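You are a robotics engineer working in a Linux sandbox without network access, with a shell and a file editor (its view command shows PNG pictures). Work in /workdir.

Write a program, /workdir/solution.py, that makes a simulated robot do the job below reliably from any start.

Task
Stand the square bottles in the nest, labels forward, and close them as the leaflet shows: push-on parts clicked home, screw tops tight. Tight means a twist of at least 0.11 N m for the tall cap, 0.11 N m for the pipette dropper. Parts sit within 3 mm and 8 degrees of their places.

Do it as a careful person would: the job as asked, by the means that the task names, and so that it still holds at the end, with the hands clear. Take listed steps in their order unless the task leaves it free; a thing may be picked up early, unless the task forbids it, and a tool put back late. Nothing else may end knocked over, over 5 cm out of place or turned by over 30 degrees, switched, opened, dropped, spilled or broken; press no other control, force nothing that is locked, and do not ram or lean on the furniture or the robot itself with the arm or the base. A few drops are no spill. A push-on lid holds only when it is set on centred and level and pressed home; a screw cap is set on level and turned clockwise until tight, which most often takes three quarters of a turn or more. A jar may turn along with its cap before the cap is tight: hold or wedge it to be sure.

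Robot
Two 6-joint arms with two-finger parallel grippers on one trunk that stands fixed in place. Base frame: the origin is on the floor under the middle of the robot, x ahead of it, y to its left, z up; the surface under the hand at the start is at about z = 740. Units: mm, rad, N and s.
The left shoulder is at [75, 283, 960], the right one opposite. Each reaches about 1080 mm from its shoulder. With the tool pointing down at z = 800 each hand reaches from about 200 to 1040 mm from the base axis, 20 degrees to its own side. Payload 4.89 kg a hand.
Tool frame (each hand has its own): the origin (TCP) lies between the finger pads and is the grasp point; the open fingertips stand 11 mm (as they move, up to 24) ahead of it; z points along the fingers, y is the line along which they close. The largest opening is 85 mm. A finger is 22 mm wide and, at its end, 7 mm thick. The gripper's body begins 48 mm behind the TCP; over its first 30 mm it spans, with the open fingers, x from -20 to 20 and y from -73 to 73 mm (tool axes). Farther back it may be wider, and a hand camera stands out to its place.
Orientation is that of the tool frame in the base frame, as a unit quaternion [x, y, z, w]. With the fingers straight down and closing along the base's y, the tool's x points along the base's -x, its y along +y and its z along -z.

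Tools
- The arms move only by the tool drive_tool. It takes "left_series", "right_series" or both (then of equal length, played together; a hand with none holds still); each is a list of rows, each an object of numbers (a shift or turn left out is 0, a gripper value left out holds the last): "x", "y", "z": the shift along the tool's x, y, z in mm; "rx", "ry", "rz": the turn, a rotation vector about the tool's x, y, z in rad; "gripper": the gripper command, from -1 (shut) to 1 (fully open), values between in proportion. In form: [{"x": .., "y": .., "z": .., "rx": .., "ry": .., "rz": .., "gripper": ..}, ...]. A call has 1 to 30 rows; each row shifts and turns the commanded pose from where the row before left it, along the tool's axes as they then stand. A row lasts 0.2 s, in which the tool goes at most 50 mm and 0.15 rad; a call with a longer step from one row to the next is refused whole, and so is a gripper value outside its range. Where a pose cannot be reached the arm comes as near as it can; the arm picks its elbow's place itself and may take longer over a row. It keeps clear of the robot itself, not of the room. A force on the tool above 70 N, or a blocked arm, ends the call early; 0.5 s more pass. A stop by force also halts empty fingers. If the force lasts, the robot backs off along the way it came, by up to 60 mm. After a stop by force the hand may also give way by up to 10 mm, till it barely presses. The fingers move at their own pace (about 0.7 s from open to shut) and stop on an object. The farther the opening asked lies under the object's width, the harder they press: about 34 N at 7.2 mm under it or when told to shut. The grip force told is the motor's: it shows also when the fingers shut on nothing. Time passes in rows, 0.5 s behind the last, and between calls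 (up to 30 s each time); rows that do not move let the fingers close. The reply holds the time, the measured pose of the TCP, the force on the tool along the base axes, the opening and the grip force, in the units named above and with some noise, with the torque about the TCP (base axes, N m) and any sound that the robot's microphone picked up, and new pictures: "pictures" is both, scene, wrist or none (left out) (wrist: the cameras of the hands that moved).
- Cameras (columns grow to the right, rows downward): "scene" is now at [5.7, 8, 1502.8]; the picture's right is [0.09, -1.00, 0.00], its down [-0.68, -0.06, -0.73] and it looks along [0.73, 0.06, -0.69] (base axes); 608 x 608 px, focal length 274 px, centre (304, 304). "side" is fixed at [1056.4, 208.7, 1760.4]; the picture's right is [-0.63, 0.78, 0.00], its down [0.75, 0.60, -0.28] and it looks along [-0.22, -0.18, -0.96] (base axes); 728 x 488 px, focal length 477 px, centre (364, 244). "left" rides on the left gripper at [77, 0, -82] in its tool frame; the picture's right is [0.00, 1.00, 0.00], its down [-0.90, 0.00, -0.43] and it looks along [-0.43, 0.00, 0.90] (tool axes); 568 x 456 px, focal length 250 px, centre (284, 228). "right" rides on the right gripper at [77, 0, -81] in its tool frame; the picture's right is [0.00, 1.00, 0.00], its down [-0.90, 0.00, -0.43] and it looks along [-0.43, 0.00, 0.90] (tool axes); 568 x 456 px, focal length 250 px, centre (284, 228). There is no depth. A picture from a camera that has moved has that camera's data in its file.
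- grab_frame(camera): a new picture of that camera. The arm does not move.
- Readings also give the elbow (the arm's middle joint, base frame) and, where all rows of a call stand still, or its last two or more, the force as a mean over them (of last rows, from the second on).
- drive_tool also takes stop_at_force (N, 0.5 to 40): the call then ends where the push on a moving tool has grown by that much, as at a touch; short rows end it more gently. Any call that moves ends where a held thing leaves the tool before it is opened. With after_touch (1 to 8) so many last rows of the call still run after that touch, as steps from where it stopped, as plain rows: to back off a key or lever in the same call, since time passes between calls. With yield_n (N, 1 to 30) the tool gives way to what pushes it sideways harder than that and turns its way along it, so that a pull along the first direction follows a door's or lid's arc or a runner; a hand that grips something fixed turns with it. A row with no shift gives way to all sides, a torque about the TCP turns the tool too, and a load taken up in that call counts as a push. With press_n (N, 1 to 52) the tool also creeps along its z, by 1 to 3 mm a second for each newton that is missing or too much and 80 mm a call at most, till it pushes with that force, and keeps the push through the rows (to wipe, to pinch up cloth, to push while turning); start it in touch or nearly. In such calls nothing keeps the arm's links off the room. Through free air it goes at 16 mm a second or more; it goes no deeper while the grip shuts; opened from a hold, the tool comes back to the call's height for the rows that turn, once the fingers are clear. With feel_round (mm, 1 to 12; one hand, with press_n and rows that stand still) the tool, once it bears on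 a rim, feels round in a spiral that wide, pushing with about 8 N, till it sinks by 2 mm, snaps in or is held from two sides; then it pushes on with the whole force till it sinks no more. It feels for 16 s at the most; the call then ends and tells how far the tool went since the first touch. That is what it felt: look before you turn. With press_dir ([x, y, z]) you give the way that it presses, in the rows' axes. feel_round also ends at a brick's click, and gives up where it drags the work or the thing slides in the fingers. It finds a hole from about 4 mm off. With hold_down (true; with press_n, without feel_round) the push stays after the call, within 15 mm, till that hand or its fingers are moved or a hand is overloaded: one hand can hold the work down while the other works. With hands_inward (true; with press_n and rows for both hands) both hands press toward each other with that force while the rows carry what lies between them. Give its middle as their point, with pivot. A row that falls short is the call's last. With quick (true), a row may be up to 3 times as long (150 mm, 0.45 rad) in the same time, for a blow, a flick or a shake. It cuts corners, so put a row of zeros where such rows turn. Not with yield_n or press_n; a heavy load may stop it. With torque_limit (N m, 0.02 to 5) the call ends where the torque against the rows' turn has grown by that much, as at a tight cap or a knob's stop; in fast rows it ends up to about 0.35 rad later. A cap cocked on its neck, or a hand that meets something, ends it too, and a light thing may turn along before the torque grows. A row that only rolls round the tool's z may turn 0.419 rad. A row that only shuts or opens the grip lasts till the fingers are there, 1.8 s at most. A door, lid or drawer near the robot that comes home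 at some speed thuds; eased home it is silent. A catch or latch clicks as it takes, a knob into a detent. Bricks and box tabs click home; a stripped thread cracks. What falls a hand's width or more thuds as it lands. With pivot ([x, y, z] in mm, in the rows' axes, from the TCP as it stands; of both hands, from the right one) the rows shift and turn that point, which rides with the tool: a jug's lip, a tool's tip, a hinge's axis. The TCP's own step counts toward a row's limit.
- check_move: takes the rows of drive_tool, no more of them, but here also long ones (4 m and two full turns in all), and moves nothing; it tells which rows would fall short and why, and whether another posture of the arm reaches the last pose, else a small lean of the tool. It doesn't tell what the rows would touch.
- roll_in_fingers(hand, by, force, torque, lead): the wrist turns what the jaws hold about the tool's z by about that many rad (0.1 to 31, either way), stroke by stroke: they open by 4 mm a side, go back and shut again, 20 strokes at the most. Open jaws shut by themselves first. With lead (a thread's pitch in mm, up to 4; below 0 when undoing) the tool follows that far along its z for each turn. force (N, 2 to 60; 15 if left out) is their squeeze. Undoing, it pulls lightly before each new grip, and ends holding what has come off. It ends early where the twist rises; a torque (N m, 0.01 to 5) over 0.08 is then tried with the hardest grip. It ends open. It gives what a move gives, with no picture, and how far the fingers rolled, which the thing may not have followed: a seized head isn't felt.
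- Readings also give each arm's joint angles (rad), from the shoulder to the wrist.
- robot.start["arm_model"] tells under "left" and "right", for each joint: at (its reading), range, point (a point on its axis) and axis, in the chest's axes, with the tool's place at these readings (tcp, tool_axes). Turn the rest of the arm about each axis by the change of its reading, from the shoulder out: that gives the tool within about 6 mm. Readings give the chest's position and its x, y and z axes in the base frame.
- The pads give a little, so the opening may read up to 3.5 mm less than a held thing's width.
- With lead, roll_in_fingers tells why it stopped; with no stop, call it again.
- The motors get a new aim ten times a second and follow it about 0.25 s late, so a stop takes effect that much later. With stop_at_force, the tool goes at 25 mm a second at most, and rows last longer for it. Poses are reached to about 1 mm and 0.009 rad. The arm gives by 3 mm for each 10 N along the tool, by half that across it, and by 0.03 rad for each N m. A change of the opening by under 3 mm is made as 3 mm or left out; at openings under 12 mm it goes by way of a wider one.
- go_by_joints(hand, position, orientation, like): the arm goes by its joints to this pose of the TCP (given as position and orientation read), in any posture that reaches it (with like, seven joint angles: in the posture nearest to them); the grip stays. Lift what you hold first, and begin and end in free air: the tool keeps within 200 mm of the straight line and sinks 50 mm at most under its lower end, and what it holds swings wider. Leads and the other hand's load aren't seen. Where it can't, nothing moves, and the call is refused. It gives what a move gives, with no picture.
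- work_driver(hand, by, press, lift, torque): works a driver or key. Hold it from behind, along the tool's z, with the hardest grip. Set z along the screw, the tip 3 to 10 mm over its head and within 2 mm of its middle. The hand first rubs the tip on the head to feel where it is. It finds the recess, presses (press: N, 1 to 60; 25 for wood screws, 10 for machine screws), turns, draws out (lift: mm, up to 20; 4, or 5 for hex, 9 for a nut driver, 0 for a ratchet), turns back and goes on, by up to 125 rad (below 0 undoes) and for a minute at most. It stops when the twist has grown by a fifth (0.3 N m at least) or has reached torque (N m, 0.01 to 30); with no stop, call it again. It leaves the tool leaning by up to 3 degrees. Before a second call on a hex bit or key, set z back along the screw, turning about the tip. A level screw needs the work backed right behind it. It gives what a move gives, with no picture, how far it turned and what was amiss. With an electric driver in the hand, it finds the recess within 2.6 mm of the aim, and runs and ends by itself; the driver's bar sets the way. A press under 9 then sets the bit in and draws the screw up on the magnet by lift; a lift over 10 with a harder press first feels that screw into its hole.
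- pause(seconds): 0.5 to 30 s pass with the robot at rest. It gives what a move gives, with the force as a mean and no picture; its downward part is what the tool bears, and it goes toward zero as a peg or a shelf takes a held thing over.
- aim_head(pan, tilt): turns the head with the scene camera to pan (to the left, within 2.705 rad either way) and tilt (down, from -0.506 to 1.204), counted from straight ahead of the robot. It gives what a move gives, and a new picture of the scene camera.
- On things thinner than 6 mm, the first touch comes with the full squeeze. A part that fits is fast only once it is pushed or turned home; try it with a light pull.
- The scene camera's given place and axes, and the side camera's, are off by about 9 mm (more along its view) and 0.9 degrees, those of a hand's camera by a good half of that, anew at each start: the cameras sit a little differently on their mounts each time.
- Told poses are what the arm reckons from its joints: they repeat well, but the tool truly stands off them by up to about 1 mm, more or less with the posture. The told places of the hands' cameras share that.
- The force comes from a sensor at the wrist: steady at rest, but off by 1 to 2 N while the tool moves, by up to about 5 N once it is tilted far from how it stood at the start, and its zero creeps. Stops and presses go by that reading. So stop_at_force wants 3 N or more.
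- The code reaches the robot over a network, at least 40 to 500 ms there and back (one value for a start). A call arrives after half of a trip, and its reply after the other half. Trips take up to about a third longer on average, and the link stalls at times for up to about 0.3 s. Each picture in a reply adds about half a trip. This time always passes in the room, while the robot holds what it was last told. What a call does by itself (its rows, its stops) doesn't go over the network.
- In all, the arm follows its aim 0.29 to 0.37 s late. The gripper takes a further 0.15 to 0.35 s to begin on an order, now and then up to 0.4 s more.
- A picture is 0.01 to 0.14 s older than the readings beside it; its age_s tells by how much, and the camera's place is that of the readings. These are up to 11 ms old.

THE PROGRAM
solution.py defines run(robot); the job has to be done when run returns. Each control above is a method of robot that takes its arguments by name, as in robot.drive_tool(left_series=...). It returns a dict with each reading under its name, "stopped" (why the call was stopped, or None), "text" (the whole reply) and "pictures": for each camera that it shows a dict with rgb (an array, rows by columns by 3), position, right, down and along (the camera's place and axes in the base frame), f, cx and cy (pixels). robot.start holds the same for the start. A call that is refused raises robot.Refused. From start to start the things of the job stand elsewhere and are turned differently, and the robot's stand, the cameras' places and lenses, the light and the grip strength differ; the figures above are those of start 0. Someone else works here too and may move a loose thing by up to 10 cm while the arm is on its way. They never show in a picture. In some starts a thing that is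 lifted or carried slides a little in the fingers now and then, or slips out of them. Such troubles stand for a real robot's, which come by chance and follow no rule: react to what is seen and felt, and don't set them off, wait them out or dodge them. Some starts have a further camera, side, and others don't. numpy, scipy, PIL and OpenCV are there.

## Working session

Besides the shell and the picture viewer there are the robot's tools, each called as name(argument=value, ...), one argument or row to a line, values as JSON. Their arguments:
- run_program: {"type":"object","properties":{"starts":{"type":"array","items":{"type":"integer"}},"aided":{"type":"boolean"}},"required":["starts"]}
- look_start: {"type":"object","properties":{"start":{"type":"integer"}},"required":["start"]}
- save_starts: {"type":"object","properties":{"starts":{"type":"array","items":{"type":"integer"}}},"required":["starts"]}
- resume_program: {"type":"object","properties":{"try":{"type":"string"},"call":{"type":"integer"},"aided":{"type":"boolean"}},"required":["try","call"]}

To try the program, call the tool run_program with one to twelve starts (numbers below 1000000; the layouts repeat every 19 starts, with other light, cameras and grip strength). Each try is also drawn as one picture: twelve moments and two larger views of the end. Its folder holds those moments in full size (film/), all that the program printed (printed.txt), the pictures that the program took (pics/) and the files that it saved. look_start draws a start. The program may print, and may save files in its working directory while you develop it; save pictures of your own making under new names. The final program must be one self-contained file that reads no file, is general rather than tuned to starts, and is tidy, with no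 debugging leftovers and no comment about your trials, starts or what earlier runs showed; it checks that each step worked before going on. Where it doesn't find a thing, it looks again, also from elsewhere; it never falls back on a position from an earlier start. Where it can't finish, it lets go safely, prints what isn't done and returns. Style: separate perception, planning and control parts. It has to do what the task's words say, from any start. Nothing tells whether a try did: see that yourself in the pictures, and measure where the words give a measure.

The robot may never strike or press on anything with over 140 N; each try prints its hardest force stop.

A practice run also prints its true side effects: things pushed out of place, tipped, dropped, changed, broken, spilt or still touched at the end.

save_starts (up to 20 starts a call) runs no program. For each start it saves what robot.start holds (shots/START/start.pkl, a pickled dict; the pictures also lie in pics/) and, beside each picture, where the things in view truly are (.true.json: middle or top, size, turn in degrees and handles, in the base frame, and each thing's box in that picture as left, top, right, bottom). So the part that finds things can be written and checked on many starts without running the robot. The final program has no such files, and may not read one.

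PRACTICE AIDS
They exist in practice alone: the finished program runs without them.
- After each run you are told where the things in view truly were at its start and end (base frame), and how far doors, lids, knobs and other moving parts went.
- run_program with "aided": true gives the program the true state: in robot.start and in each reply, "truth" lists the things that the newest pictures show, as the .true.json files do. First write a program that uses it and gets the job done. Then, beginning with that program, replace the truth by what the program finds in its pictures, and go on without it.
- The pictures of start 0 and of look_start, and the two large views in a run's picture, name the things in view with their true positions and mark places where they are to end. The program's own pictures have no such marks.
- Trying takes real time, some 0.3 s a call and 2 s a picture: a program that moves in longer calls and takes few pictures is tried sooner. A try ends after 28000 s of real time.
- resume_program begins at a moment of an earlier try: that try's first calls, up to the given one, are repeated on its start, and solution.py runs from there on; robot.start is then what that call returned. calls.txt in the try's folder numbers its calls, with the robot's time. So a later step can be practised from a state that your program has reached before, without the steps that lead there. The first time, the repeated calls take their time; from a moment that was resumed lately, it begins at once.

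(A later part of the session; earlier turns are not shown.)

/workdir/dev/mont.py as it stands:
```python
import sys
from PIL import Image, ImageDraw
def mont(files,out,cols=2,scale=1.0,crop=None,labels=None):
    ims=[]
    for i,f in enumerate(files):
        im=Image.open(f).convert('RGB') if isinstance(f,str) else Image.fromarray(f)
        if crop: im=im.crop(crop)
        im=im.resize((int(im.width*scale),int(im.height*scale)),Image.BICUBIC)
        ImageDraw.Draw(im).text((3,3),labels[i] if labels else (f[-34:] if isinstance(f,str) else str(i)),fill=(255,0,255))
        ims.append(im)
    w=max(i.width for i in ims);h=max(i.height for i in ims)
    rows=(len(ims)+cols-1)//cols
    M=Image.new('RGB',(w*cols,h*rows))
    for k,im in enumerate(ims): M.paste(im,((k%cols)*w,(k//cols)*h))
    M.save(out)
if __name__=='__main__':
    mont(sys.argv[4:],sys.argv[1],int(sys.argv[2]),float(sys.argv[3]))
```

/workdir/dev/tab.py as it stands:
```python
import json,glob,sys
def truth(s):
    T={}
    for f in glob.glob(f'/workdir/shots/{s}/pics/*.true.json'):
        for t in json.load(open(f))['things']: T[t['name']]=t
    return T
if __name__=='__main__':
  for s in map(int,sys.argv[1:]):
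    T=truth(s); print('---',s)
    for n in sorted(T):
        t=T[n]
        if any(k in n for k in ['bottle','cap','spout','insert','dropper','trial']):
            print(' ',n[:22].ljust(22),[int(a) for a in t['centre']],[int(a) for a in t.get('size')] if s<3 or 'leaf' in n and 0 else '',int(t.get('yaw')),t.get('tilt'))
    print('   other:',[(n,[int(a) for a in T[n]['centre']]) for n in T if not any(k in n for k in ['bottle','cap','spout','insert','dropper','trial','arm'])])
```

View /workdir/pics/m1.png

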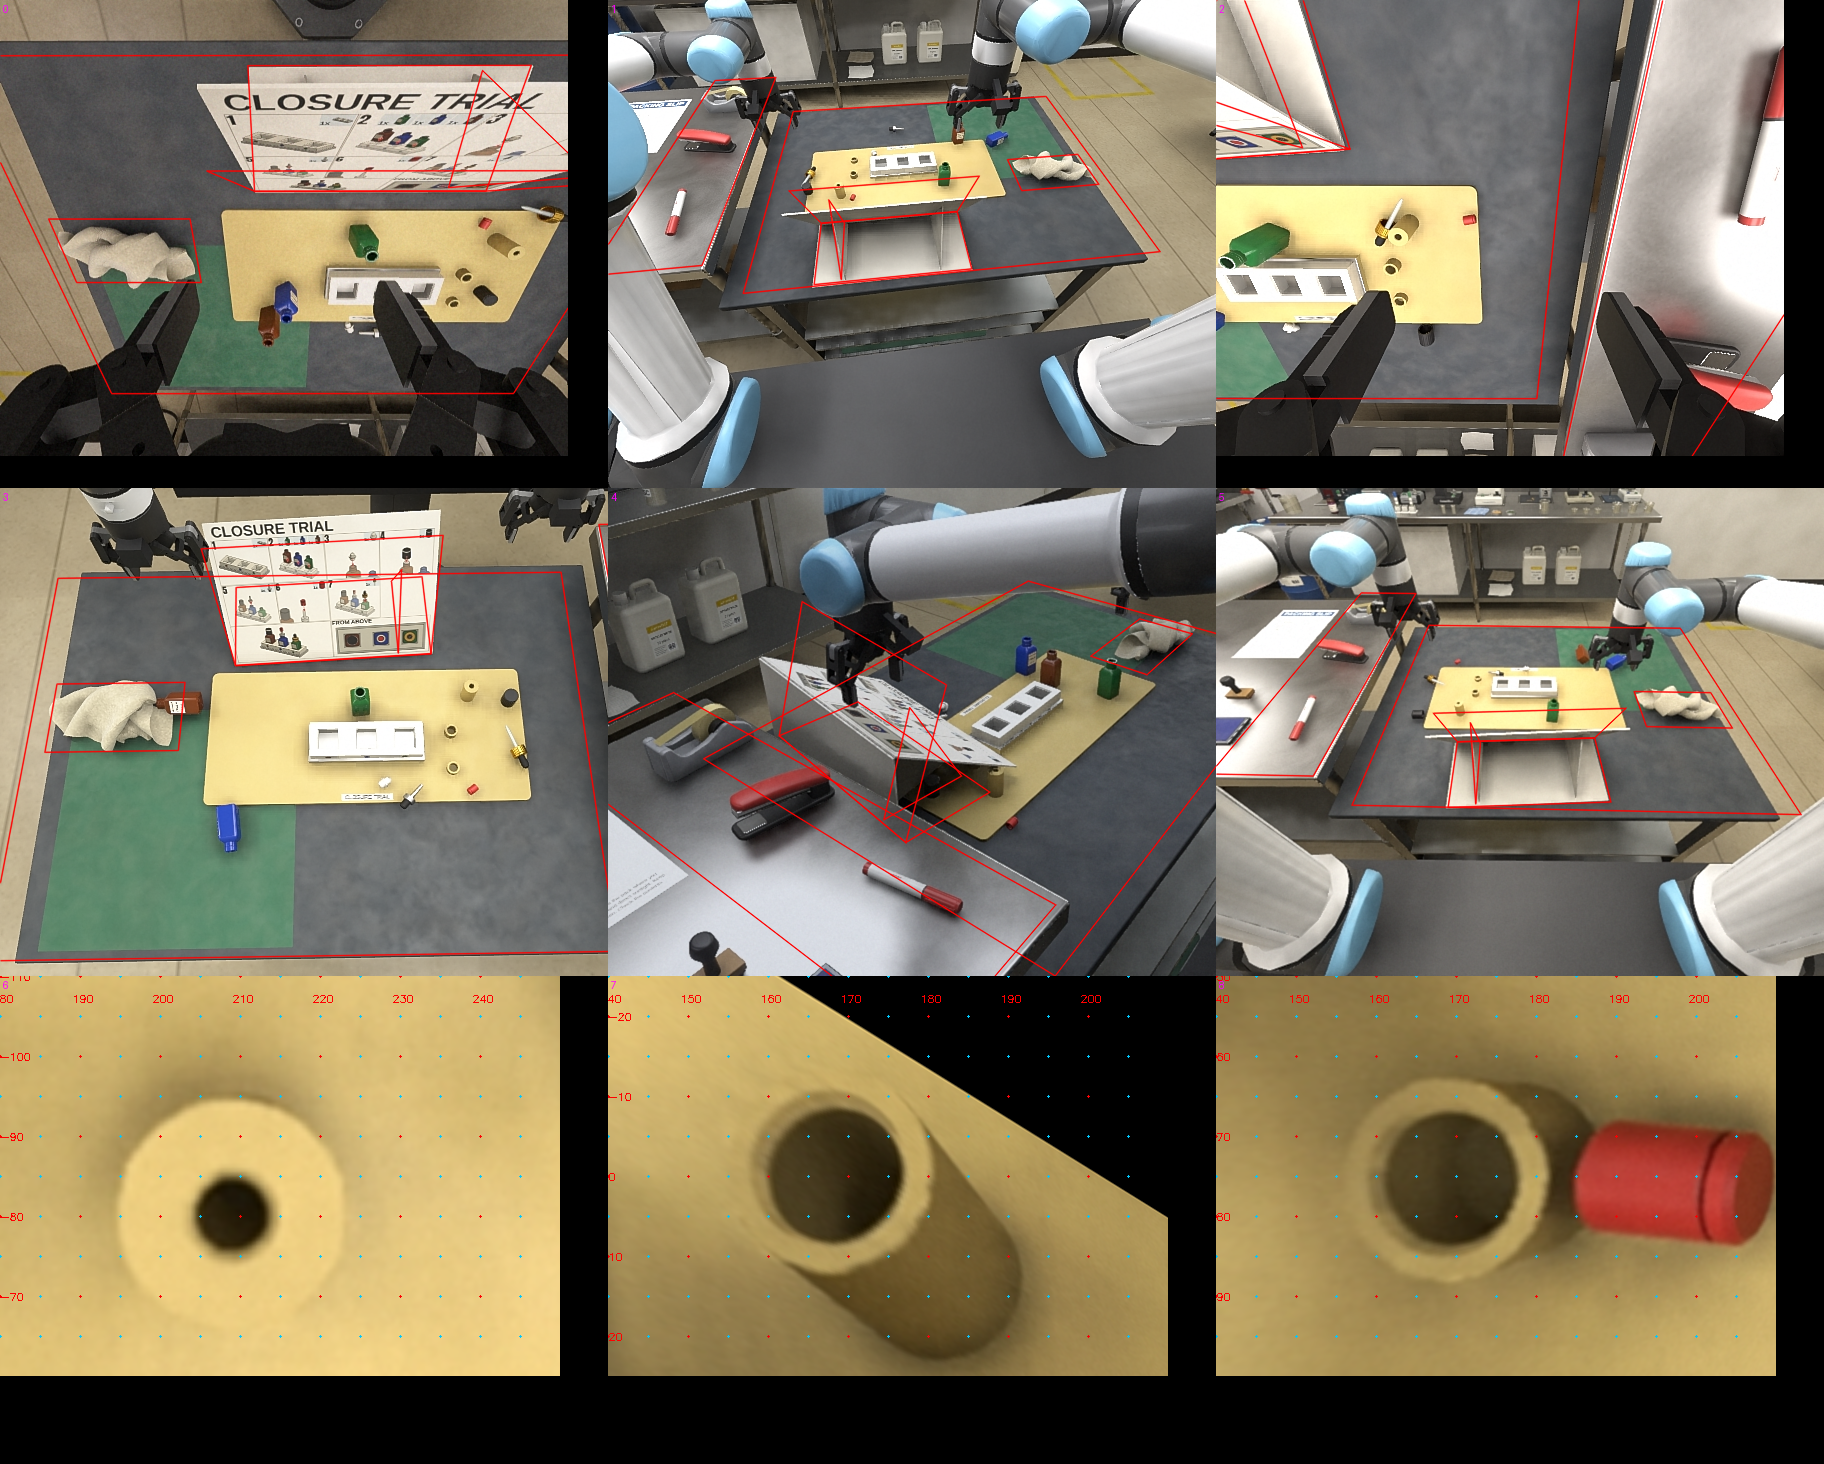

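```bash
cd /workdir; mkdir -p src
cat > dev/build.py <<'E'
import sys,glob
files=sorted(glob.glob('/workdir/src/*.py'))
body='\n\n'.join(open(f).read().rstrip('\n')+'\n' for f in files)
open('/workdir/dev/sol.py','w').write(body)
if sys.argv[1:]!=['-']:
    open('/workdir/solution.py','w').write(body+''.join('\n\n'+open(f).read() for f in sys.argv[1:]))
E
cat > src/a_geometry.py <<'E'
"""Closure trial: stand three square bottles in their nest and close them as the leaflet shows.

The file has six parts: geometry, the models of the things, perception, planning, control and the job.
Lengths are in mm, forces in N; poses are 4 x 4 matrices in the robot's base frame.
"""
import heapq
import itertools
from dataclasses import dataclass
from functools import lru_cache

import cv2
import numpy as np
from scipy.spatial.transform import Rotation


# ======================================================================================================
# Geometry
# ======================================================================================================

EX, EY, EZ = np.eye(3)
TOOL_DOWN = np.diag([-1.0, 1.0, -1.0])


def length(v):
    return np.linalg.norm(v, axis=-1)


def unit(v):
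    v = np.asarray(v, float)
    return v / np.maximum(length(v), 1e-12)[..., None]


def spin(axis, degrees):
    """Rotation matrices about an axis."""
    return Rotation.from_rotvec(np.radians(degrees)[..., None] * np.asarray(axis, float)).as_matrix()


def heading(degrees):
    """Level unit vectors."""
    a = np.radians(degrees)
    return np.stack([np.cos(a), np.sin(a), 0 * a], -1)


def angle_between(a, b):
    return np.degrees(np.arccos(np.clip((unit(a) * unit(b)).sum(-1), -1, 1)))


def frame(rotation=np.eye(3), at=(0, 0, 0)):
    rotation, at = np.asarray(rotation, float), np.asarray(at, float)
    pose = np.zeros(np.broadcast_shapes(rotation.shape[:-2], at.shape[:-1]) + (4, 4))
    pose[..., :3, :3], pose[..., :3, 3], pose[..., 3, 3] = rotation, at, 1
    return pose


def axes_from(z, x_hint):
    """Rotations with the given z axis, whose x axis lies as near as it can to the hint."""
    z = unit(z)
    y = unit(np.cross(z, x_hint))
    return np.stack(np.broadcast_arrays(np.cross(y, z), y, z), -1)


def inverse(pose):
    rotation = np.swapaxes(pose[..., :3, :3], -1, -2)
    return frame(rotation, -(rotation @ pose[..., :3, 3:])[..., 0])


def carry(pose, points):
    """Points given in a frame (or in each of a stack of frames), in the outer frame."""
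    points = np.asarray(points, float)
    if pose.ndim == 2:
        return points @ pose[:3, :3].T + pose[:3, 3]
    return points @ np.swapaxes(pose[:, :3, :3], 1, 2) + pose[:, None, :3, 3]


def shifted(pose, by):
    return frame(pose[..., :3, :3], pose[..., :3, 3] + by)


def backed(pose, by):
    """A tool pose drawn back along its fingers."""
    return shifted(pose, -by * pose[..., :3, 2])


def turned_about(pose, point, rotation):
    return frame(rotation, point - rotation @ point) @ pose


def turn_between(a, b):
    """The rotation vector from pose a to pose b, in a's axes."""
    return Rotation.from_matrix(np.swapaxes(a[..., :3, :3], -1, -2) @ b[..., :3, :3]).as_rotvec()


def blend(a, b, shares):
    """Poses on the straight way from a to b."""
    shares = np.asarray(shares, float)[:, None]
    rotation = a[:3, :3] @ Rotation.from_rotvec(shares * turn_between(a, b)).as_matrix()
    return frame(rotation, a[:3, 3] + shares * (b[:3, 3] - a[:3, 3]))


def grid(*values):
    """All combinations of the values, one array for each argument."""
    return [g.ravel() for g in np.meshgrid(*values, indexing="ij")]


def corner_distance(a, b):
    """Signed distance to the quadrant in which both a and b are negative."""
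    return np.hypot(np.maximum(a, 0), np.maximum(b, 0)) + np.minimum(np.maximum(a, b), 0)


@dataclass
class Solid:
    """A box whose edges along z are rounded; fully rounded, it is a cylinder."""
    pose: np.ndarray
    half: tuple
    corner: float = 0.0

    @staticmethod
    def between(low, high, corner=0.0):
        low, high = np.array(low, float), np.array(high, float)
        return Solid(frame(at=(low + high) / 2), tuple(abs(high - low) / 2), corner)

    def placed(self, pose):
        return Solid(pose @ self.pose, self.half, self.corner)

    def grown(self, by):
        return Solid(self.pose, tuple(h + by for h in self.half), self.corner + by)

    def distance(self, points):
        q = np.abs((points - self.pose[:3, 3]) @ self.pose[:3, :3]) - self.half
        return corner_distance(corner_distance(q[..., 0] + self.corner, q[..., 1] + self.corner) - self.corner,
                               q[..., 2])

    def blocks(self, points, eye):
        """Whether the solid lies in the line from each point to the eye."""
        start = (points - self.pose[:3, 3]) @ self.pose[:3, :3]
        way = (eye - points) @ self.pose[:3, :3] + 1e-9
        ends = (-start + np.multiply.outer([-1, 1], self.half)[:, None]) / way
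        first, last = np.maximum(ends.min(0).max(-1), 0), np.minimum(ends.max(0).min(-1), 1)
        hit = first < last
        if self.corner > 3 and hit.any():
            shares = np.linspace(first[hit], last[hit], 9)[..., None]
            start = np.broadcast_to(start, way.shape)
            hit[hit] = self.distance(carry(self.pose, start[hit] + shares * way[hit])).min(0) < 1e-6
        return hit
E
cat > src/d_planning.py <<'E'
# ======================================================================================================
# Planning: the arms, collisions and paths
# ======================================================================================================

class Arm:
    """Closed-form kinematics of one arm. The left arm is worked out as the mirror image of a right one."""

    def __init__(self, hand, start):
        model = start["arm_model"][hand]
        mirror = 1.0 if hand == "right" else -1.0
        self.mirror = np.diag([1.0, mirror, 1.0, 1.0])
        points = (np.array(model["point"] + [model["tcp"]]) + start["chest position"]) * [1, mirror, 1]
        base, _, _, elbow, wrist1, wrist2, flange, tcp = points
        inward = heading(90 + np.degrees(model["at"][0]))
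        link = unit(np.array(model["axis"][5]) * [1, mirror, 1])
        self.base = base
        self.upper, self.fore = length(np.cross(elbow - base, inward)), length(wrist1 - elbow)
        self.offset = (wrist2 - base) @ inward
        self.wrist = abs((flange - wrist2) @ link)
        self.tool = length(np.cross(tcp - wrist2, link))
        self.limits = np.delete(np.array(model["range"]), 2, 0) + np.outer([.05, .05, .25, .08, .1, .08], [1, -1])
        self.limits[4, 0] = np.pi - self.limits[4, 1]

    def joints(self, poses):
        """The joint angles for tool poses, and whether each is within reach."""
        poses = self.mirror @ poses @ self.mirror
        centre = poses[..., :3, 3] - self.tool * poses[..., :3, 2] - self.base
        radius = np.maximum(length(centre[..., :2]), self.offset + 1)
        pan = np.arctan2(centre[..., 1], centre[..., 0]) - np.arcsin(self.offset / radius)
        hand = spin(EZ, -np.degrees(pan)) @ poses[..., :3, :3] @ TOOL_DOWN
        pitch = np.arctan2(hand[..., 0, 2], hand[..., 2, 2])
        out = np.sqrt(radius ** 2 - self.offset ** 2) - self.wrist * np.cos(pitch)
        up = centre[..., 2] + self.wrist * np.sin(pitch)
        bend = (out ** 2 + up ** 2 - self.upper ** 2 - self.fore ** 2) / (2 * self.upper * self.fore)
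        elbow = np.arccos(np.clip(bend, -1, 1))
        lift = np.arctan2(out, up) - np.arctan2(self.fore * np.sin(elbow), self.upper + self.fore * np.cos(elbow))
        q = np.stack([pan, lift, elbow, lift + elbow - pitch, np.arccos(np.clip(-hand[..., 1, 2], -1, 1)),
                      np.arctan2(-hand[..., 1, 0], hand[..., 1, 1])], -1)
        return q, ((q > self.limits[:, 0]) & (q < self.limits[:, 1])).all(-1)

    def rotations(self, q):
        """The tool's orientation at these joint angles."""
        d = np.degrees(q).T
        hand = spin(EZ, d[0]) @ spin(EY, d[1] + d[2] - d[3]) @ spin(EX, 90 - d[4]) @ spin(EZ, -d[5]) @ TOOL_DOWN
        return self.mirror[:3, :3] @ hand @ self.mirror[:3, :3]

    def balls(self, q):
        """Centres and radii of balls that cover the links, for a stack of postures."""
        out, inward = heading(np.degrees(q[:, 0])), heading(90 + np.degrees(q[:, 0]))

        def leaning(angle):
            return np.sin(angle)[:, None] * out + np.cos(angle)[:, None] * EZ

        elbow = self.base + self.upper * leaning(q[:, 1])
        wrist1 = elbow + self.fore * leaning(q[:, 1] + q[:, 2])
        wrist2 = wrist1 + self.offset * inward
        link = leaning(q[:, 1] + q[:, 2] - q[:, 3] + np.pi / 2)
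        tubes = [(wrist2 - 18 * link, wrist2 + self.wrist * link, 43, 5),
                 (wrist1 - 12 * inward, wrist2 - 35 * inward, 43, 5),
                 (elbow + 7 * inward, wrist1 + 7 * inward, 46, 12),
                 (elbow, elbow + 150 * inward, 64, 5),
                 ((self.base + elbow) / 2 + 138 * inward, elbow + 138 * inward, 57, 6)]
        centres = np.concatenate([np.linspace(a, b, n, axis=1) for a, b, _, n in tubes], 1)
        return centres, np.concatenate([np.full(n, float(r)) for _, _, r, n in tubes])

    def way(self, a, b):
        """Poses along a straight line of the TCP, with the wrist turning the way that its joints allow."""
        qa, qb = self.joints(a)[0], self.joints(b)[0]
        count = int(max(length(b[:3, 3] - a[:3, 3]) / 12, np.abs(qb - qa).max() / 0.07)) + 3
        poses = blend(a, b, np.linspace(0, 1, count))
        if length(turn_between(a, b)) > 0.3 or np.abs(qb - qa).max() > 2:
            poses[:, :3, :3] = self.rotations(np.linspace(qa, qb, count))
        return poses

    def strain(self, q):
        """A cost that grows toward a stretched elbow and toward the ends of the wrist's ranges."""
        room = np.minimum(q - self.limits[:, 0], self.limits[:, 1] - q)
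        return (np.clip(1 - room / 0.35, 0, 1) ** 2).sum(-1)


class Space:
    """What one hand, at a given opening and with what it holds, has to keep clear of."""

    ARM_MARGIN, BODY_MARGIN, OTHER_ARM_MARGIN, FAR = 10.0, 4.0, 25.0, 30.0

    def __init__(self, arm, solids, opening, load=None, other_balls=None):
        self.arm, self.solids, self.other_balls = arm, solids, other_balls
        centres, radii = hand_balls(round(opening))
        radii = radii + self.BODY_MARGIN * (radii > 5)
        self.camera_balls = np.flatnonzero(centres[:, 0] > 60)
        if load is not None:
            centres, radii = np.vstack([centres, load[0]]), np.concatenate([radii, load[1]])
        self.centres, self.radii = centres, radii

    def clearance(self, poses):
        """For each tool pose the least gap to anything, FAR at most; minus infinity if it is out of reach."""
        poses = poses.reshape(-1, 4, 4)
        q, within = self.arm.joints(poses)
        gaps = np.full(len(poses), -np.inf)
        for chunk in np.array_split(np.flatnonzero(within), within.sum() // 400 + 1):
            if len(chunk):
                gaps[chunk] = self._gaps(poses[chunk], q[chunk])
        return gaps

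    def _gaps(self, poses, q):
        hand = carry(poses, self.centres)
        links, link_radii = self.arm.balls(q)
        centres = np.concatenate([hand, links], 1)
        radii = np.concatenate([self.radii, link_radii + self.ARM_MARGIN])
        low, high = centres.min(0), centres.max(0)
        middle, spread = (low + high) / 2, (high - low) / 2 + radii[:, None] + self.FAR
        own = length(hand[:, self.camera_balls, None] - links[:, None, 5:22]) - link_radii[5:22]
        gaps = np.minimum(3 * (own.min((1, 2)) - 25), self.FAR)
        for solid in self.solids:
            reach = np.abs(solid.pose[:3, :3]) @ solid.half
            near = (np.abs(middle - solid.pose[:3, 3]) < spread + reach).all(1)
            if near.any():
                gaps = np.minimum(gaps, (solid.distance(centres[:, near]) - radii[near]).min(1))
        if self.other_balls is not None:
            others, other_radii = self.other_balls
            other_radii = other_radii + self.OTHER_ARM_MARGIN
            near = (np.abs(middle[:, None] - others) < spread[:, None] + other_radii[:, None]).all(2)
            i, j = np.nonzero(near & (radii > 1)[:, None])
            if len(i):
                gaps = np.minimum(gaps, (length(centres[:, i] - others[j]) - radii[i] - other_radii[j]).min(1))
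        return gaps

    def clearance_along(self, *stages):
        """The least clearance over several stacks of poses; later stacks are tried only where there is hope."""
        gaps = self.clearance(stages[0])
        for poses in stages[1:]:
            alive = gaps > 0
            gaps[alive] = np.minimum(gaps[alive], self.clearance(poses[alive]))
        return gaps

    def _is_free(self, poses, margin, ends):
        """Whether a way keeps the margin; near the path's two ends, as little as they have will do."""
        q = self.arm.joints(poses)[0]
        if np.abs(np.diff(q, axis=0)).max() > 0.45:
            return False
        need = np.full(len(poses), float(margin))
        for end, gap in ends:
            away = length(poses[:, :3, 3] - end[:3, 3]) + 60 * length(turn_between(end, poses))
            need = np.minimum(need, gap - 0.3 + 0.15 * away if np.isfinite(gap) else np.where(away < 40, gap, margin))
        return (self.clearance(poses) >= need).all()

    def _stations(self, start, goal, extra, rng):
        """Poses that a path may go through."""
        stations = []
        for end, other in ((start, goal), (goal, start)):
            inward = unit((self.arm.base - end[:3, 3]) * [1, 1, 0])
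            stations += [backed(end, 50), backed(end, 110)]
            for rise in (30, 70, 120, 200, 300):
                stations += [shifted(end, rise * EZ), shifted(end, rise * (EZ + 0.5 * inward)),
                             frame(other[:3, :3], end[:3, 3] + rise * EZ)]
        direct = self.arm.way(start, goal)
        for _ in range(extra):
            rotation = direct[rng.integers(len(direct)), :3, :3]
            if rng.random() < 0.4:
                rotation = axes_from(-EZ, np.cross(rotation[:, 1], -EZ))
            at = direct[rng.integers(len(direct)), :3, 3] + rng.uniform([-150, -150, 0], [120, 150, 320])
            stations.append(frame(rotation, at))
        return np.array(stations)

    def path(self, start, goal):
        """A list of straight ways from start to goal (a lazy roadmap search), or None."""
        rng = np.random.default_rng(0)
        ends = [(end, self.clearance(end)[0]) for end in (start, goal)]
        for margin, extra in ((18, 20), (12, 60), (5, 120)):
            stations = self._stations(start, goal, extra, rng)
            nodes = np.concatenate([[start, goal], stations[self.clearance(stations) > margin / 2]])
            q, at = self.arm.joints(nodes)[0], nodes[:, :3, 3]
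            cost = np.hypot(length(at[:, None] - at), 90 * length(q[:, None, 3:] - q[:, 3:])) + 30
            done, queue = {0: []}, [(cost[0, j] + cost[j, 1], cost[0, j], 0, j) for j in range(1, len(nodes))]
            heapq.heapify(queue)
            for _ in range(6000):
                if not queue:
                    break
                _, spent, i, j = heapq.heappop(queue)
                if j in done:
                    continue
                way = self.arm.way(nodes[i], nodes[j])
                if not self._is_free(way, margin, ends):
                    continue
                done[j] = done[i] + [way]
                if j == 1:
                    return done[j]
                for k in set(range(len(nodes))) - set(done):
                    heapq.heappush(queue, (spent + cost[j, k] + cost[k, 1], spent + cost[j, k], j, k))
        return None
E
cat > src/b_models.py <<'E'
# ======================================================================================================
# Models: the hand, the things of the job and their surroundings
# ======================================================================================================

HANDS = ("left", "right")
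OTHER = {"left": "right", "right": "left"}
FULL_OPENING = 85.0
PAD_HALF_WIDTH, PAD_THICKNESS, PAD_LENGTH = 11.0, 7.5, 37.5
CAMERA_MOUNT = frame(spin(EZ, 90) @ spin(EX, -25.5), (77.0, 0.0, -81.3))


def fingertip(opening):
    """How far the fingertips stand ahead of the TCP."""
    return np.interp(opening, [0, 14, 21, 29, 37, 45, 55, 70, 85], [23.8, 24.2, 24, 23.5, 22.8, 21.8, 20, 16.4, 10.9])


@lru_cache(maxsize=None)
def hand_balls(opening):
    """Centres (in the tool frame) and radii of balls that cover the gripper and its camera."""
    tip, inner = fingertip(opening), opening / 2
    knuckle, heel = np.array([inner + 8, tip - 44]), np.array([inner + 25, tip - 50])
    crank = np.array([60 + 0.04 * opening, -64 - 0.26 * opening])
    balls = []
    for side in (-1, 1):
        balls += [(x, side * (inner + 3.75), z, 3.75) for x in (-7.3, 0, 7.3) for z in tip - np.linspace(3.7, 35, 6)]
        balls += [(x, side * y, tip, 0) for x in (-11, 0, 11) for y in (inner, inner + PAD_THICKNESS)]
        balls += [(x, side * y, z, 7.5) for x in (-12, 0, 12) for y, z in np.linspace(knuckle, (13, -77), 5)[:-1]]
        balls += [(x, side * y, z, 9) for x in (-7, 7) for y, z in np.linspace(heel, crank, 4)]
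    balls += [(x, y, -62, 14) for x in (-8, 8) for y in (-14, 0, 14)]
    balls += [(0, y, -88, 33) for y in (-12, 12)]
    balls += [(0, 0, z, 41) for z in np.linspace(-115, -265, 7)]
    balls += [(82, y, -98, 20) for y in (-5, 5)] + [(58, 0, -108, 18)]
    balls = np.array(balls, float)
    return balls[:, :3], balls[:, 3]


def hand_solids(opening):
    """Boxes (in the tool frame) for the parts of the gripper that hide things from a camera."""
    tip, inner = fingertip(opening), opening / 2
    solids = [Solid.between((-21, -30, -75), (21, 30, -47)), Solid.between((-39, -39, -300), (39, 39, -75), 39)]
    for side in (-1, 1):
        solids += [Solid.between((-11, side * inner, tip - 38), (11, side * (inner + PAD_THICKNESS), tip)),
                   Solid.between((-8, side * (inner + 7), tip - 40), (8, side * (inner + 13), tip - 5))]
        knuckle, heel = (0, side * (inner + 8), tip - 44), (0, side * (inner + 25), tip - 50)
        crank = (0, side * (60 + 0.04 * opening), -64 - 0.26 * opening)
        for a, b, half_width in ((knuckle, (0, side * 13, -77), 19.5), (knuckle, heel, 14), (heel, crank, 14)):
            a, b = np.array(a), np.array(b)
            solids.append(Solid(frame(axes_from(b - a, EX), (a + b) / 2), (half_width, 7, length(b - a) / 2 + 6)))
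    return solids


class Shape:
    """A body made of rings around its z axis, from the bottom up.

    A ring is (height, half width, paint of the band that follows) and is a circle, unless a fourth number
    gives the radius of its corners. `stretch` draws all rings out along y.
    """

    SIDES = 32

    def __init__(self, rings, blocks=(), stretch=0.0):
        self.heights, self.halves = np.array([r[:2] for r in rings], float).T
        self.corners = np.array([r[3] if len(r) > 3 else r[1] for r in rings], float)
        self.paints = np.array([PAINTS.index(r[2]) if r[2] else -1 for r in rings[:-1]])
        self.stretch, self.height, self.radius = stretch, self.heights[-1], self.halves.max()
        self.solids = [Solid.between((-half, -half - stretch, low), (half, half + stretch, high), corner)
                       for low, high, half, corner in blocks]
        around = heading((np.arange(self.SIDES) + 0.5) * 360 / self.SIDES)
        straight = (self.halves - self.corners)[:, None, None] + stretch * EY
        corners = straight * np.sign(around) + self.corners[:, None, None] * around + self.heights[:, None, None] * EZ
        self._build_faces(corners)
        self._build_edges(corners)

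    def _build_faces(self, corners):
        following = np.roll(corners, -1, 1)
        self.quads = np.stack([corners[:-1], following[:-1], following[1:], corners[1:]], 2).reshape(-1, 4, 3)
        areas = np.cross(self.quads[:, 2] - self.quads[:, 0], self.quads[:, 3] - self.quads[:, 1]) / 2
        self.face_centres, self.face_normals, self.face_areas = self.quads.mean(1), unit(areas), length(areas)
        self.face_paints = np.repeat(self.paints, self.SIDES)

    def _build_edges(self, corners):
        faces = np.arange(len(self.quads)).reshape(-1, self.SIDES)
        upright = (corners[:-1], corners[1:], faces, np.roll(faces, 1, 1))
        level = (corners[1:-1], np.roll(corners, -1, 1)[1:-1], faces[:-1], faces[1:])
        self.edge_ends = np.concatenate([np.stack(e[:2], 2).reshape(-1, 2, 3) for e in (upright, level)])
        self.edge_faces = np.concatenate([np.stack(e[2:], 2).reshape(-1, 2) for e in (upright, level)])

    def holds(self, points, depth=0.0):
        """Whether points lie inside by more than depth."""
        z = points[..., 2]
        half, corner = np.interp(z, self.heights, self.halves), np.interp(z, self.heights, self.corners)
        outside = corner_distance(np.abs(points[..., 0]) - half + corner,
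                                  np.abs(points[..., 1]) - half - self.stretch + corner) - corner
        return (outside < -depth) & (z > depth) & (z < self.height - depth)

    @lru_cache(maxsize=None)
    def skin(self, count):
        """Points spread evenly over the surface, with their normals and paints."""
        shares = (np.arange(count) + 0.5) / count
        faces = np.searchsorted(np.cumsum(self.face_areas) / self.face_areas.sum(), shares)
        s, t = (np.arange(count)[:, None] * 0.618034) % 1, (np.arange(count)[:, None] * 0.754878) % 1
        a, b, c, d = np.swapaxes(self.quads[faces], 0, 1)
        return (a + t * (b - a)) * (1 - s) + (d + t * (c - d)) * s, self.face_normals[faces], self.face_paints[faces]


PAINTS = ("board", "table", "mat", "white", "black", "amber", "blue", "green", "red", "gold", "steel", "hole")


def bottle_shape(paint):
    return Shape([(0, 0, paint), (0, 16.8, paint, 3.5), (1.5, 18.3, paint, 5), (59, 18.3, paint, 5),
                  (63, 17, paint, 7), (68, 12.5, paint, 10.5), (70, 10.7, paint), (86, 10.7, paint),
                  (86, 7.8, None), (86, 0, None)], [(0, 66, 18.5, 5), (66, 86, 11, 11)])


SHAPES = {
    "amber bottle": bottle_shape("amber"),
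    "blue bottle": bottle_shape("blue"),
    "green bottle": bottle_shape("green"),
    "drip insert": Shape([(0, 0, "white"), (0, 5.7, "white"), (2.5, 7.5, "white"), (11, 7.5, "white"),
                          (11, 10.5, "white"), (13.4, 10.5, "white"), (13.4, 6.5, "white"), (21.5, 6.5, "white"),
                          (26, 2.3, "white"), (26, 0, None)],
                         [(0, 11, 7.5, 7.5), (11, 13.4, 10.5, 10.5), (13.4, 26, 6.5, 6.5)]),
    "tall cap": Shape([(0, 0, None), (0, 12, "black"), (0, 14.4, "black"), (32, 14.4, "black"), (33, 13.4, "black"),
                       (33, 0, None)], [(0, 33, 14.5, 14.5)]),
    "pour spout": Shape([(0, 0, "black"), (0, 5.7, "black"), (2.5, 7.5, "black"), (16, 7.5, "steel"),
                         (16, 12.4, "steel"), (26, 12.4, "steel"), (26, 4.8, "steel"), (59, 2.9, "steel"),
                         (60, 2, "steel"), (60, 0, None)],
                        [(0, 16, 7.5, 7.5), (16, 26, 12.5, 12.5), (26, 60, 4.5, 4.5)]),
    "dust cap": Shape([(0, 0, None), (0, 4.5, "red"), (0, 7.3, "red"), (17.5, 7.3, "red"), (19, 6, "red"),
                       (19, 0, None)], [(0, 19, 7.4, 7.4)]),
    "pipette dropper": Shape([(0, 0, "white"), (0, 1.7, "white"), (10, 3.7, "white"), (51, 3.7, None),
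                              (51, 12, "gold"), (51, 14.3, "gold"), (70, 14.3, "gold"), (72, 12.5, "gold"),
                              (72, 7, "black"), (86, 7, "black"), (91, 5.5, "black"), (94, 3.3, "black"),
                              (95, 0, None)], [(0, 51, 3.7, 3.7), (51, 72, 14.5, 14.5), (72, 95, 7, 7)]),
}
BOTTLES = ("amber bottle", "blue bottle", "green bottle")

# The board's frame lies on the table under its middle, with x toward its front; the nest's lies under the nest.
BOARD = Shape([(0, 0, "board"), (0, 140, "board", 12), (8, 140, "board", 12), (8, 0, None)], [(0, 8, 140, 12)], 180)
NEST = Shape([(0, 0, None), (0, 40, None, 0), (8, 40, "white", 0), (8, 35, "white", 0), (36, 35, "white", 0),
              (36, 0, None)], [(0, 8, 40, 0), (8, 36, 35, 0)], 75)
NEST_ON_BOARD = frame(at=(20, 0, BOARD.height))
POCKETS = {name: frame(at=(0, y, 8)) for name, y in zip(BOTTLES, (-75, 0, 75))}
HOLDERS = [Solid.between((x - r, y - r, 8), (x + r, y + r, 8 + h), r)
           for x, y, r, h in ((0, 170, 12.5, 17), (75, 170, 12.5, 12), (-80, 210, 14, 52))]
TABLE = Solid.between((-400, -640, -200), (420, 500, 0))
SIDE_BENCH = [Solid.between((-420, 452, -200), (900, 1200, 168)), Solid.between((-330, 470, 160), (350, 1000, 250))]

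# The leaflet's frame lies under the middle of its foot, with x toward the reader.
LEAFLET_LEAN, LEAFLET_FACE_LENGTH, LEAFLET_HALF_WIDTH, LEAFLET_HALF_DEPTH = 35.0, 322.0, 210.0, 96.5
LEAFLET_FACE = frame(spin(EY, -LEAFLET_LEAN), (LEAFLET_HALF_DEPTH, 0, 0))
E
cat > dev/t_kin.py <<'E'
import pickle,time
from sol import *
S=pickle.load(open('shots/18/start.pkl','rb'));L=pickle.load(open('runs/004_start18/log.pkl','rb'))
for h in HANDS:
    a=Arm(h,S);print(a.base,a.upper,a.fore,a.offset,a.wrist,a.tool)
    ls=[l['last'] for l in L if l['hand']==h]
    T=np.array([frame(Rotation.from_quat(l[h+'_orientation']).as_matrix(),l[h+'_position']) for l in ls])
    q,ok=a.joints(T);q0=np.delete([l[h+'_joint angles'] for l in ls],2,1)
    print(np.abs(q-q0).max(1).round(3),ok*1,np.abs(a.rotations(q)-T[:,:3,:3]).max())
    sp=Space(a,[s.placed(frame(at=(670,90,740))) for s in [TABLE]+BOARD.solids+HOLDERS+SIDE_BENCH],85)
    t=time.time();print(sp.clearance(T).round(1),time.time()-t);t=time.time();p=sp.path(T[13],T[3]);print(len(p),time.time()-t)
E
python3 dev/build.py -; python3 dev/t_kin.py
```

```text
[  60.1 -419.9  960. ] 425.0420954484516 392.051131869301 134.00866910127158 99.99144103405096 242.09004003458145
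[0.002 0.003 0.001 0.002 0.001 0.002 0.003 0.001 0.003 0.003 0.003 0.001
 0.002 0.001 0.001 0.003 0.004 0.002 0.001 0.002 0.001 0.002] [1 1 1 1 0 1 1 1 1 1 0 0 1 1 0 1 1 1 1 1 1 0] 6.661338147750939e-16
[30.  30.  30.  30.  -inf 30.  30.  30.  30.  30.  -inf -inf 19.4 26.9
 -inf 15.7 14.7 10.6 11.3  9.2  1.  -inf] 0.0018498897552490234
1 0.006445646286010742
[  60.1 -420.1  960. ] 425.02235972421767 392.00809940612197 134.07258736702858 99.9796153020245 241.9801896659637
[0.001 0.002 0.002 0.002 0.001 0.002 0.002 0.002 0.006 0.002 0.001 0.001
 0.001 0.001 0.013 0.027 0.041 0.001 0.001 0.003 0.003] [1 1 1 1 0 1 1 1 1 1 1 1 0 1 0 0 0 1 1 1 1] 6.158268339717665e-16
[30.  30.  30.  30.  -inf 30.  30.  30.  30.  30.  30.  30.  -inf 20.5
 -inf -inf -inf 30.  30.  30.  30. ] 0.0006992816925048828
1 0.004891633987426758
```

```bash
cd /workdir; cat > src/c1_camera.py <<'E'
# ======================================================================================================
# Perception: cameras and pictures
# ======================================================================================================

@dataclass
class Lens:
    """What is known of a camera: its place on its carrier, its zoom and the bias of the carrier's told place."""
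    mount: np.ndarray
    zoom: float = 1.0
    bias: np.ndarray = (0.0, 0.0, 0.0)


def picture_pose(picture):
    """The told pose of the camera that took a picture."""
    u, _, v = np.linalg.svd(np.stack([picture["right"], picture["down"], picture["along"]], 1))
    return frame(u @ v, picture["position"])


def sample(image, pixels):
    """An image's values at an array of (column, row) places."""
    flat = pixels.reshape(-1, 2).astype(np.float32)
    rows = np.pad(flat, ((0, 256 - len(flat) % 256), (0, 0))).reshape(-1, 256, 2)
    values = np.concatenate([cv2.remap(image, rows[i:i + 30000], None, cv2.INTER_LINEAR,
                                       borderMode=cv2.BORDER_REPLICATE) for i in range(0, len(rows), 30000)])
    return values.reshape((-1,) + image.shape[2:])[:len(flat)].reshape(pixels.shape[:-1] + image.shape[2:])


class View:
    """A picture with its camera, and the parts of the robot (in the carrier's frame) that hide things in it."""

    def __init__(self, picture, camera, carrier, lens, screens=()):
        self.rgb, self.camera, self.carrier, self.lens, self.screens = picture["rgb"], camera, carrier, lens, screens
        self.told_focal = picture["f"]
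        self.centre = np.array([picture["cx"], picture["cy"]]) - 0.5
        self.size = np.array(self.rgb.shape[1::-1])

    @property
    def tool(self):
        return shifted(self.carrier, self.lens.bias)

    @property
    def pose(self):
        return self.tool @ self.lens.mount

    @property
    def eye(self):
        return self.pose[:3, 3]

    @property
    def focal(self):
        return self.told_focal * self.lens.zoom

    def project(self, points):
        pose = self.pose
        local = (points - pose[:3, 3]) @ pose[:3, :3]
        return np.clip(local[..., :2] / np.maximum(local[..., 2:], 1e-3) * self.focal, -9e3, 9e3) + self.centre

    def contains(self, pixels, border=3):
        return ((pixels >= border) & (pixels <= self.size - 1 - border)).all(-1)

    def on_level(self, pixels, z):
        """Where the rays through pixels meet a level plane."""
        flat = (np.asarray(pixels, float) - self.centre) / self.focal
        rays = np.concatenate([flat, np.ones_like(flat[..., :1])], -1) @ self.pose[:3, :3].T
        return self.eye + rays * (z - self.eye[2]) / np.minimum(rays[..., 2:], -1e-3)
E
cat > src/e_control.py <<'E'
# ======================================================================================================
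# Control
# ======================================================================================================

class Trouble(Exception):
    """A step did not go as planned."""


class Rig:
    """The robot's arms, grippers and cameras, worked by poses in the base frame."""

    ROW_LIMIT = 30

    def __init__(self, robot):
        self.robot, self.reply = robot, robot.start
        self.arms = {hand: Arm(hand, robot.start) for hand in HANDS}
        self.lenses = {hand: Lens(CAMERA_MOUNT) for hand in HANDS}
        self._aims = {hand: self._told(hand) for hand in HANDS}

    def _told(self, hand):
        return frame(Rotation.from_quat(self.reply[hand + "_orientation"]).as_matrix(), self.reply[hand + "_position"])

    def pose(self, hand):
        return shifted(self._told(hand), self.lenses[hand].bias)

    def aim(self, hand):
        """The pose that the hand was last told to take."""
        return shifted(self._aims[hand], self.lenses[hand].bias)

    def opening(self, hand):
        return self.reply[hand + "_grip_width"]

    def force(self, hand):
        return np.array(self.reply[hand + "_ft_force"])

    def balls(self, hand):
        """Balls that cover an arm and its hand as they stand."""
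        links, link_radii = self.arms[hand].balls(np.delete(self.reply[hand + "_joint angles"], 2)[None])
        centres, radii = hand_balls(round(self.opening(hand)))
        return np.vstack([links[0], carry(self.pose(hand), centres[::3])]), np.concatenate([link_radii, radii[::3] + 8])

    def drive(self, hand, poses, **options):
        """One call that takes the hand through the poses, a row for each; tells why it stopped, if it did."""
        poses = shifted(np.array(poses), -np.asarray(self.lenses[hand].bias))
        steps = inverse(np.concatenate([[self._aims[hand]], poses[:-1]])) @ poses
        values = np.hstack([steps[:, :3, 3].round(4), Rotation.from_matrix(steps[:, :3, :3]).as_rotvec().round(6)])
        rows = [dict(zip(("x", "y", "z", "rx", "ry", "rz"), map(float, row))) for row in values]
        self.reply = self.robot.drive_tool(**{hand + "_series": rows}, **options)
        self._aims[hand] = self._told(hand) if self.reply["stopped"] else poses[-1]
        return self.reply["stopped"]

    def follow(self, hand, ways, pace=1.0):
        """Runs along straight ways, easing in and out of each, and comes to rest."""
        poses = []
        for way in ways:
            shift, turn = length(np.diff(way[:, :3, 3], axis=0)).max(), length(turn_between(way[:-1], way[1:])).max()
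            count = int((len(way) - 1) * max(shift / 30, turn / 0.092) / pace) + 3
            s = np.arange(1, count + 1) / count
            for place in (3 * s ** 2 - 2 * s ** 3) * (len(way) - 1):
                i = min(int(place), len(way) - 2)
                poses.append(blend(way[i], way[i + 1], [place - i])[0])
            poses.append(way[-1])
        poses += [poses[-1]]
        for i in range(0, len(poses), self.ROW_LIMIT):
            if self.drive(hand, poses[i:i + self.ROW_LIMIT]):
                raise Trouble(self.reply["stopped"])

    def grip(self, hand, opening):
        """Drives the fingers to an opening and tells the one that they reached."""
        command = float(np.clip(2 * opening / FULL_OPENING - 1, -1, 1))
        self.reply = self.robot.drive_tool(**{hand + "_series": [{"gripper": command}, {}]})
        return self.opening(hand)

    def view(self, hand):
        """A new picture from a hand that is at rest."""
        picture = self.robot.grab_frame(camera=hand)["pictures"][hand]
        carrier = frame(picture_pose(picture)[:3, :3] @ CAMERA_MOUNT[:3, :3].T, self._told(hand)[:3, 3])
        other = inverse(self.pose(hand)) @ self.pose(OTHER[hand])
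        screens = hand_solids(self.opening(hand)) + [s.placed(other) for s in hand_solids(self.opening(OTHER[hand]))]
        return View(picture, hand, carrier, self.lenses[hand], screens)
E
cat >> src/d_planning.py <<'E'


def view_poses(target, distances, directions, rows=(-0.55, -0.2)):
    """Tool poses whose camera has the target clear above the fingers, with each one's direction from the target."""
    index, distance, row, roll = grid(range(len(directions)), distances, rows, np.arange(0, 360, 20))
    toward = unit(np.asarray(directions, float))[index]
    in_picture = axes_from(np.stack([0 * row, row, 0 * row + 1], -1), EX)
    rotation = axes_from(-toward, EY + 0.01 * EX) @ spin(EZ, roll) @ np.swapaxes(in_picture, 1, 2)
    return frame(rotation, target + distance[:, None] * toward) @ inverse(CAMERA_MOUNT), toward


def dome(leans, step=20):
    """Directions that lean from the vertical by the given angles, to all sides."""
    lean, azimuth = grid(leans, np.arange(0, 360, step))
    keep = (lean > 0) | (azimuth == 0)
    return (heading(azimuth) * np.sin(np.radians(lean))[:, None] + np.cos(np.radians(lean))[:, None] * EZ)[keep]
E
cat > dev/x_collect.py <<'E'
import pickle
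def run(robot):
    rig=Rig(robot);log=[]
    T={t['name']:t for t in robot.start['truth']}
    def snap(h,tag):
        v=rig.view(h);log.append((tag,v,robot.last_truth));return v
    g=robot.grab_frame
    class W:
        def __getattr__(s,k): return getattr(robot0,k)
        def grab_frame(s,**k):
            r=robot0.grab_frame(**k);s.last_truth=r['truth'];T.update({t['name']:t for t in r['truth']});return r
    robot0=robot;robot=W();rig.robot=robot
    for h in HANDS:
        p=rig.pose(h);rig.follow(h,[blend(p,shifted(p,EZ*max(1,1090-p[2,3])),[0,1])])
        snap(h,'up')
    b=np.array([*T['closure trial board']['centre'][:2],740]);B=frame(at=b)
    solids=[s.placed(B) for s in [Solid.between((-420,-700,0),(420,500,270))]+SIDE_BENCH]
    def look(h,target,dist,az,lean,yaw,tag):
        sg=1 if h=='right' else -1
        target=b+[target[0],-sg*target[1],8];want=heading(az*sg)*np.sin(np.radians(lean))+EZ*np.cos(np.radians(lean))
        P,D=view_poses(target,[dist,dist+60],dome([0,12,24,36,48]))
        sp=Space(rig.arms[h],solids,85,None,rig.balls(OTHER[h]))
        q,ok=rig.arms[h].joints(P)
        cost=angle_between(D,want)+0.5*angle_between(P[:,:3,1],heading(90+yaw*sg))+15*rig.arms[h].strain(q)+0.3*length((P@CAMERA_MOUNT)[:,:3,3]-target)+0.1*angle_between(P[:,:3,2],-EZ)
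        idx=np.flatnonzero(ok);idx=idx[np.argsort(cost[idx])][:1500];idx=idx[sp.clearance(P[idx])>12]
        for i in idx[:3]:
            ways=sp.path(rig.aim(h),P[i])
            if ways:
                rig.follow(h,ways);e=rig.pose(h)[:3,3]-P[i,:3,3]
                log.append(('err',h,e,turn_between(rig.pose(h),P[i]),len(ways),rig.reply['time']))
                return snap(h,tag)
        print('no view',h,target)
    for h in HANDS:
        look(h,(-20,190),420,0,0,80,'high');look(h,(-170,100),430,-40,25,145,'high')
    lf=T['closure trial leaflet']
    solids=[s.placed(B) for s in [Solid.between((-420,-700,0),(420,500,98))]+SIDE_BENCH]
    if lf['tilt']<10:
        F=frame(spin(EZ,lf['yaw']-90),[*lf['centre'][:2],740])
        solids+=[Solid.between((-4,-210,0),(0,210,322)).placed(F@LEAFLET_FACE).grown(8),Solid.between((-96,-150,0),(-40,150,200)).placed(F)]
    else: solids+=[Solid.between((-240,-200,-100),(240,200,125)).placed(frame(at=lf['centre']))]
    for h in HANDS:
        for a in [((20,20),260,-30,25,150),((130,60),270,-90,10,90),((20,0),260,180,22,0),((-60,200),270,60,20,-70),((130,300),280,180,5,0),((-70,300),280,0,10,140)]:
            look(h,*a,'low')
        look(h,(0,380),400,0,0,0,'park')
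    pickle.dump([(l[0],dict(l[1].__dict__,lens=None,screens=[(s.pose,s.half,s.corner) for s in l[1].screens]),l[2]) if l[0]!='err' else l for l in log],open('log.pkl','wb'))
    pickle.dump(robot.start,open('start.pkl','wb'))
E
python3 dev/build.py dev/x_collect.py
```

```text
(no output)
```

run_program(
  starts=[1],
  aided=true,
)

```text
start 1: the program ran to its end; ended at 4 s after 4 calls; force stops 0; side effects: none; picture: runs/006_start1/film.png
truly, at the start (base frame, mm): amber square bottle middle [877.0, -239.0, 764.0], turned 90.0 degrees; blue square bottle middle [833.0, -367.0, 758.0], turned 34.0 degrees; green square bottle middle [571.0, -99.0, 791.0], turned -7.0 degrees; drip insert middle [790.0, -14.0, 758.0], turned -71.0 degrees; tall cap middle [579.0, 336.0, 754.0], turned -178.0 degrees; pour spout middle [766.0, 95.0, 760.0], turned 2.0 degrees; dust cap middle [842.0, 252.0, 747.0], turned 49.0 degrees; pipette dropper middle [734.0, 318.0, 754.0], turned 154.0 degrees; closure trial leaflet middle [397.0, -13.0, 873.0], turned 93.0 degrees; stapler middle [690.0, 560.0, 916.0], turned -100.0 degrees; stapler arm middle [690.0, 558.0, 941.0], turned to -0.0 degrees (shut 0.0, open 9.0); marker pen middle [450.0, 560.0, 909.0], turned -170.0 degrees; bottle nest middle [690.0, -10.0, 766.0], turned 90.0 degrees; cheesecloth middle [620.0, -509.0, 768.0], its own corners [[636.0, -491.0, 749.0], [677.0, -401.0, 744.0], [644.0, -574.0, 770.0], [580.0, -658.0, 741.0]], 21% lying open; closure trial board middle [670.0, -10.0, 770.0], turned 90.0 degrees
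truly, at the end (base frame, mm): amber square bottle middle [877.0, -239.0, 764.0], turned 90.0 degrees; blue square bottle middle [833.0, -367.0, 758.0], turned 34.0 degrees; green square bottle middle [571.0, -99.0, 791.0], turned -7.0 degrees; drip insert middle [790.0, -14.0, 758.0], turned -71.0 degrees; tall cap middle [579.0, 336.0, 754.0], turned -178.0 degrees; pour spout middle [766.0, 95.0, 760.0], turned 2.0 degrees; dust cap middle [842.0, 252.0, 747.0], turned 49.0 degrees; pipette dropper middle [734.0, 318.0, 754.0], turned 154.0 degrees; stapler arm middle [690.0, 558.0, 941.0], turned to -0.0 degrees (shut 0.0, open 9.0); stapler middle [690.0, 560.0, 916.0], turned -100.0 degrees; marker pen middle [450.0, 560.0, 909.0], turned -170.0 degrees; closure trial leaflet middle [397.0, -13.0, 873.0], turned 93.0 degrees; bottle nest middle [690.0, -10.0, 766.0], turned 90.0 degrees; cheesecloth middle [620.0, -509.0, 768.0], its own corners [[636.0, -491.0, 749.0], [677.0, -401.0, 744.0], [644.0, -574.0, 770.0], [580.0, -658.0, 741.0]], 21% lying open; closure trial board middle [670.0, -10.0, 770.0], turned 90.0 degrees
truly, parts that move: stapler arm turns from 0 (shut) to 9 (open) degrees: -0 at the start, -0 to -0 on the way, -0 at the end
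no view left [650. 180. 748.]
no view left [500.  90. 748.]
no view right [ 650. -200.  748.]
no view right [ 500. -110.  748.]
no view left [690.  10. 748.]
no view left [800.  50. 748.]
no view left [690. -10. 748.]
no view left [610. 190. 748.]
no view left [800. 290. 748.]
no view left [600. 290. 748.]
no view left [670. 370. 748.]
no view right [690. -30. 748.]
no view right [800. -70. 748.]
no view right [690. -10. 748.]
no view right [ 610. -210.  748.]
no view right [ 800. -310.  748.]
no view right [ 600. -310.  748.]
no view right [ 670. -390.  748.]
```

```bash
cd /workdir; rm -f pics/m1.png; cat > dev/c2.py <<'E'
import pickle,glob,numpy as np
from mont import mont
L=pickle.load(open(sorted(glob.glob('runs/*/log.pkl'))[-1],'rb'))
for l in L:
    if l[0]=='err': print(l[1],l[2].round(2),l[3].round(4),l[4],l[5])
V=[l for l in L if l[0] in('high','low')]
mont([v[1]['rgb'] for v in V],'pics/m1.png',4,0.6)
E
python3 dev/c2.py
```

```text
Traceback (most recent call last):
  File "/workdir/dev/c2.py", line 7, in <module>
    mont([v[1]['rgb'] for v in V],'pics/m1.png',4,0.6)
    ~~~~^^^^^^^^^^^^^^^^^^^^^^^^^^^^^^^^^^^^^^^^^^^^^^
  File "/workdir/dev/mont.py", line 11, in mont
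    w=max(i.width for i in ims);h=max(i.height for i in ims)
ValueError: max() iterable argument is empty
```

View /workdir/pics/m1.png

```text
The path /workdir/pics/m1.png does not exist. Please provide a valid path.
```

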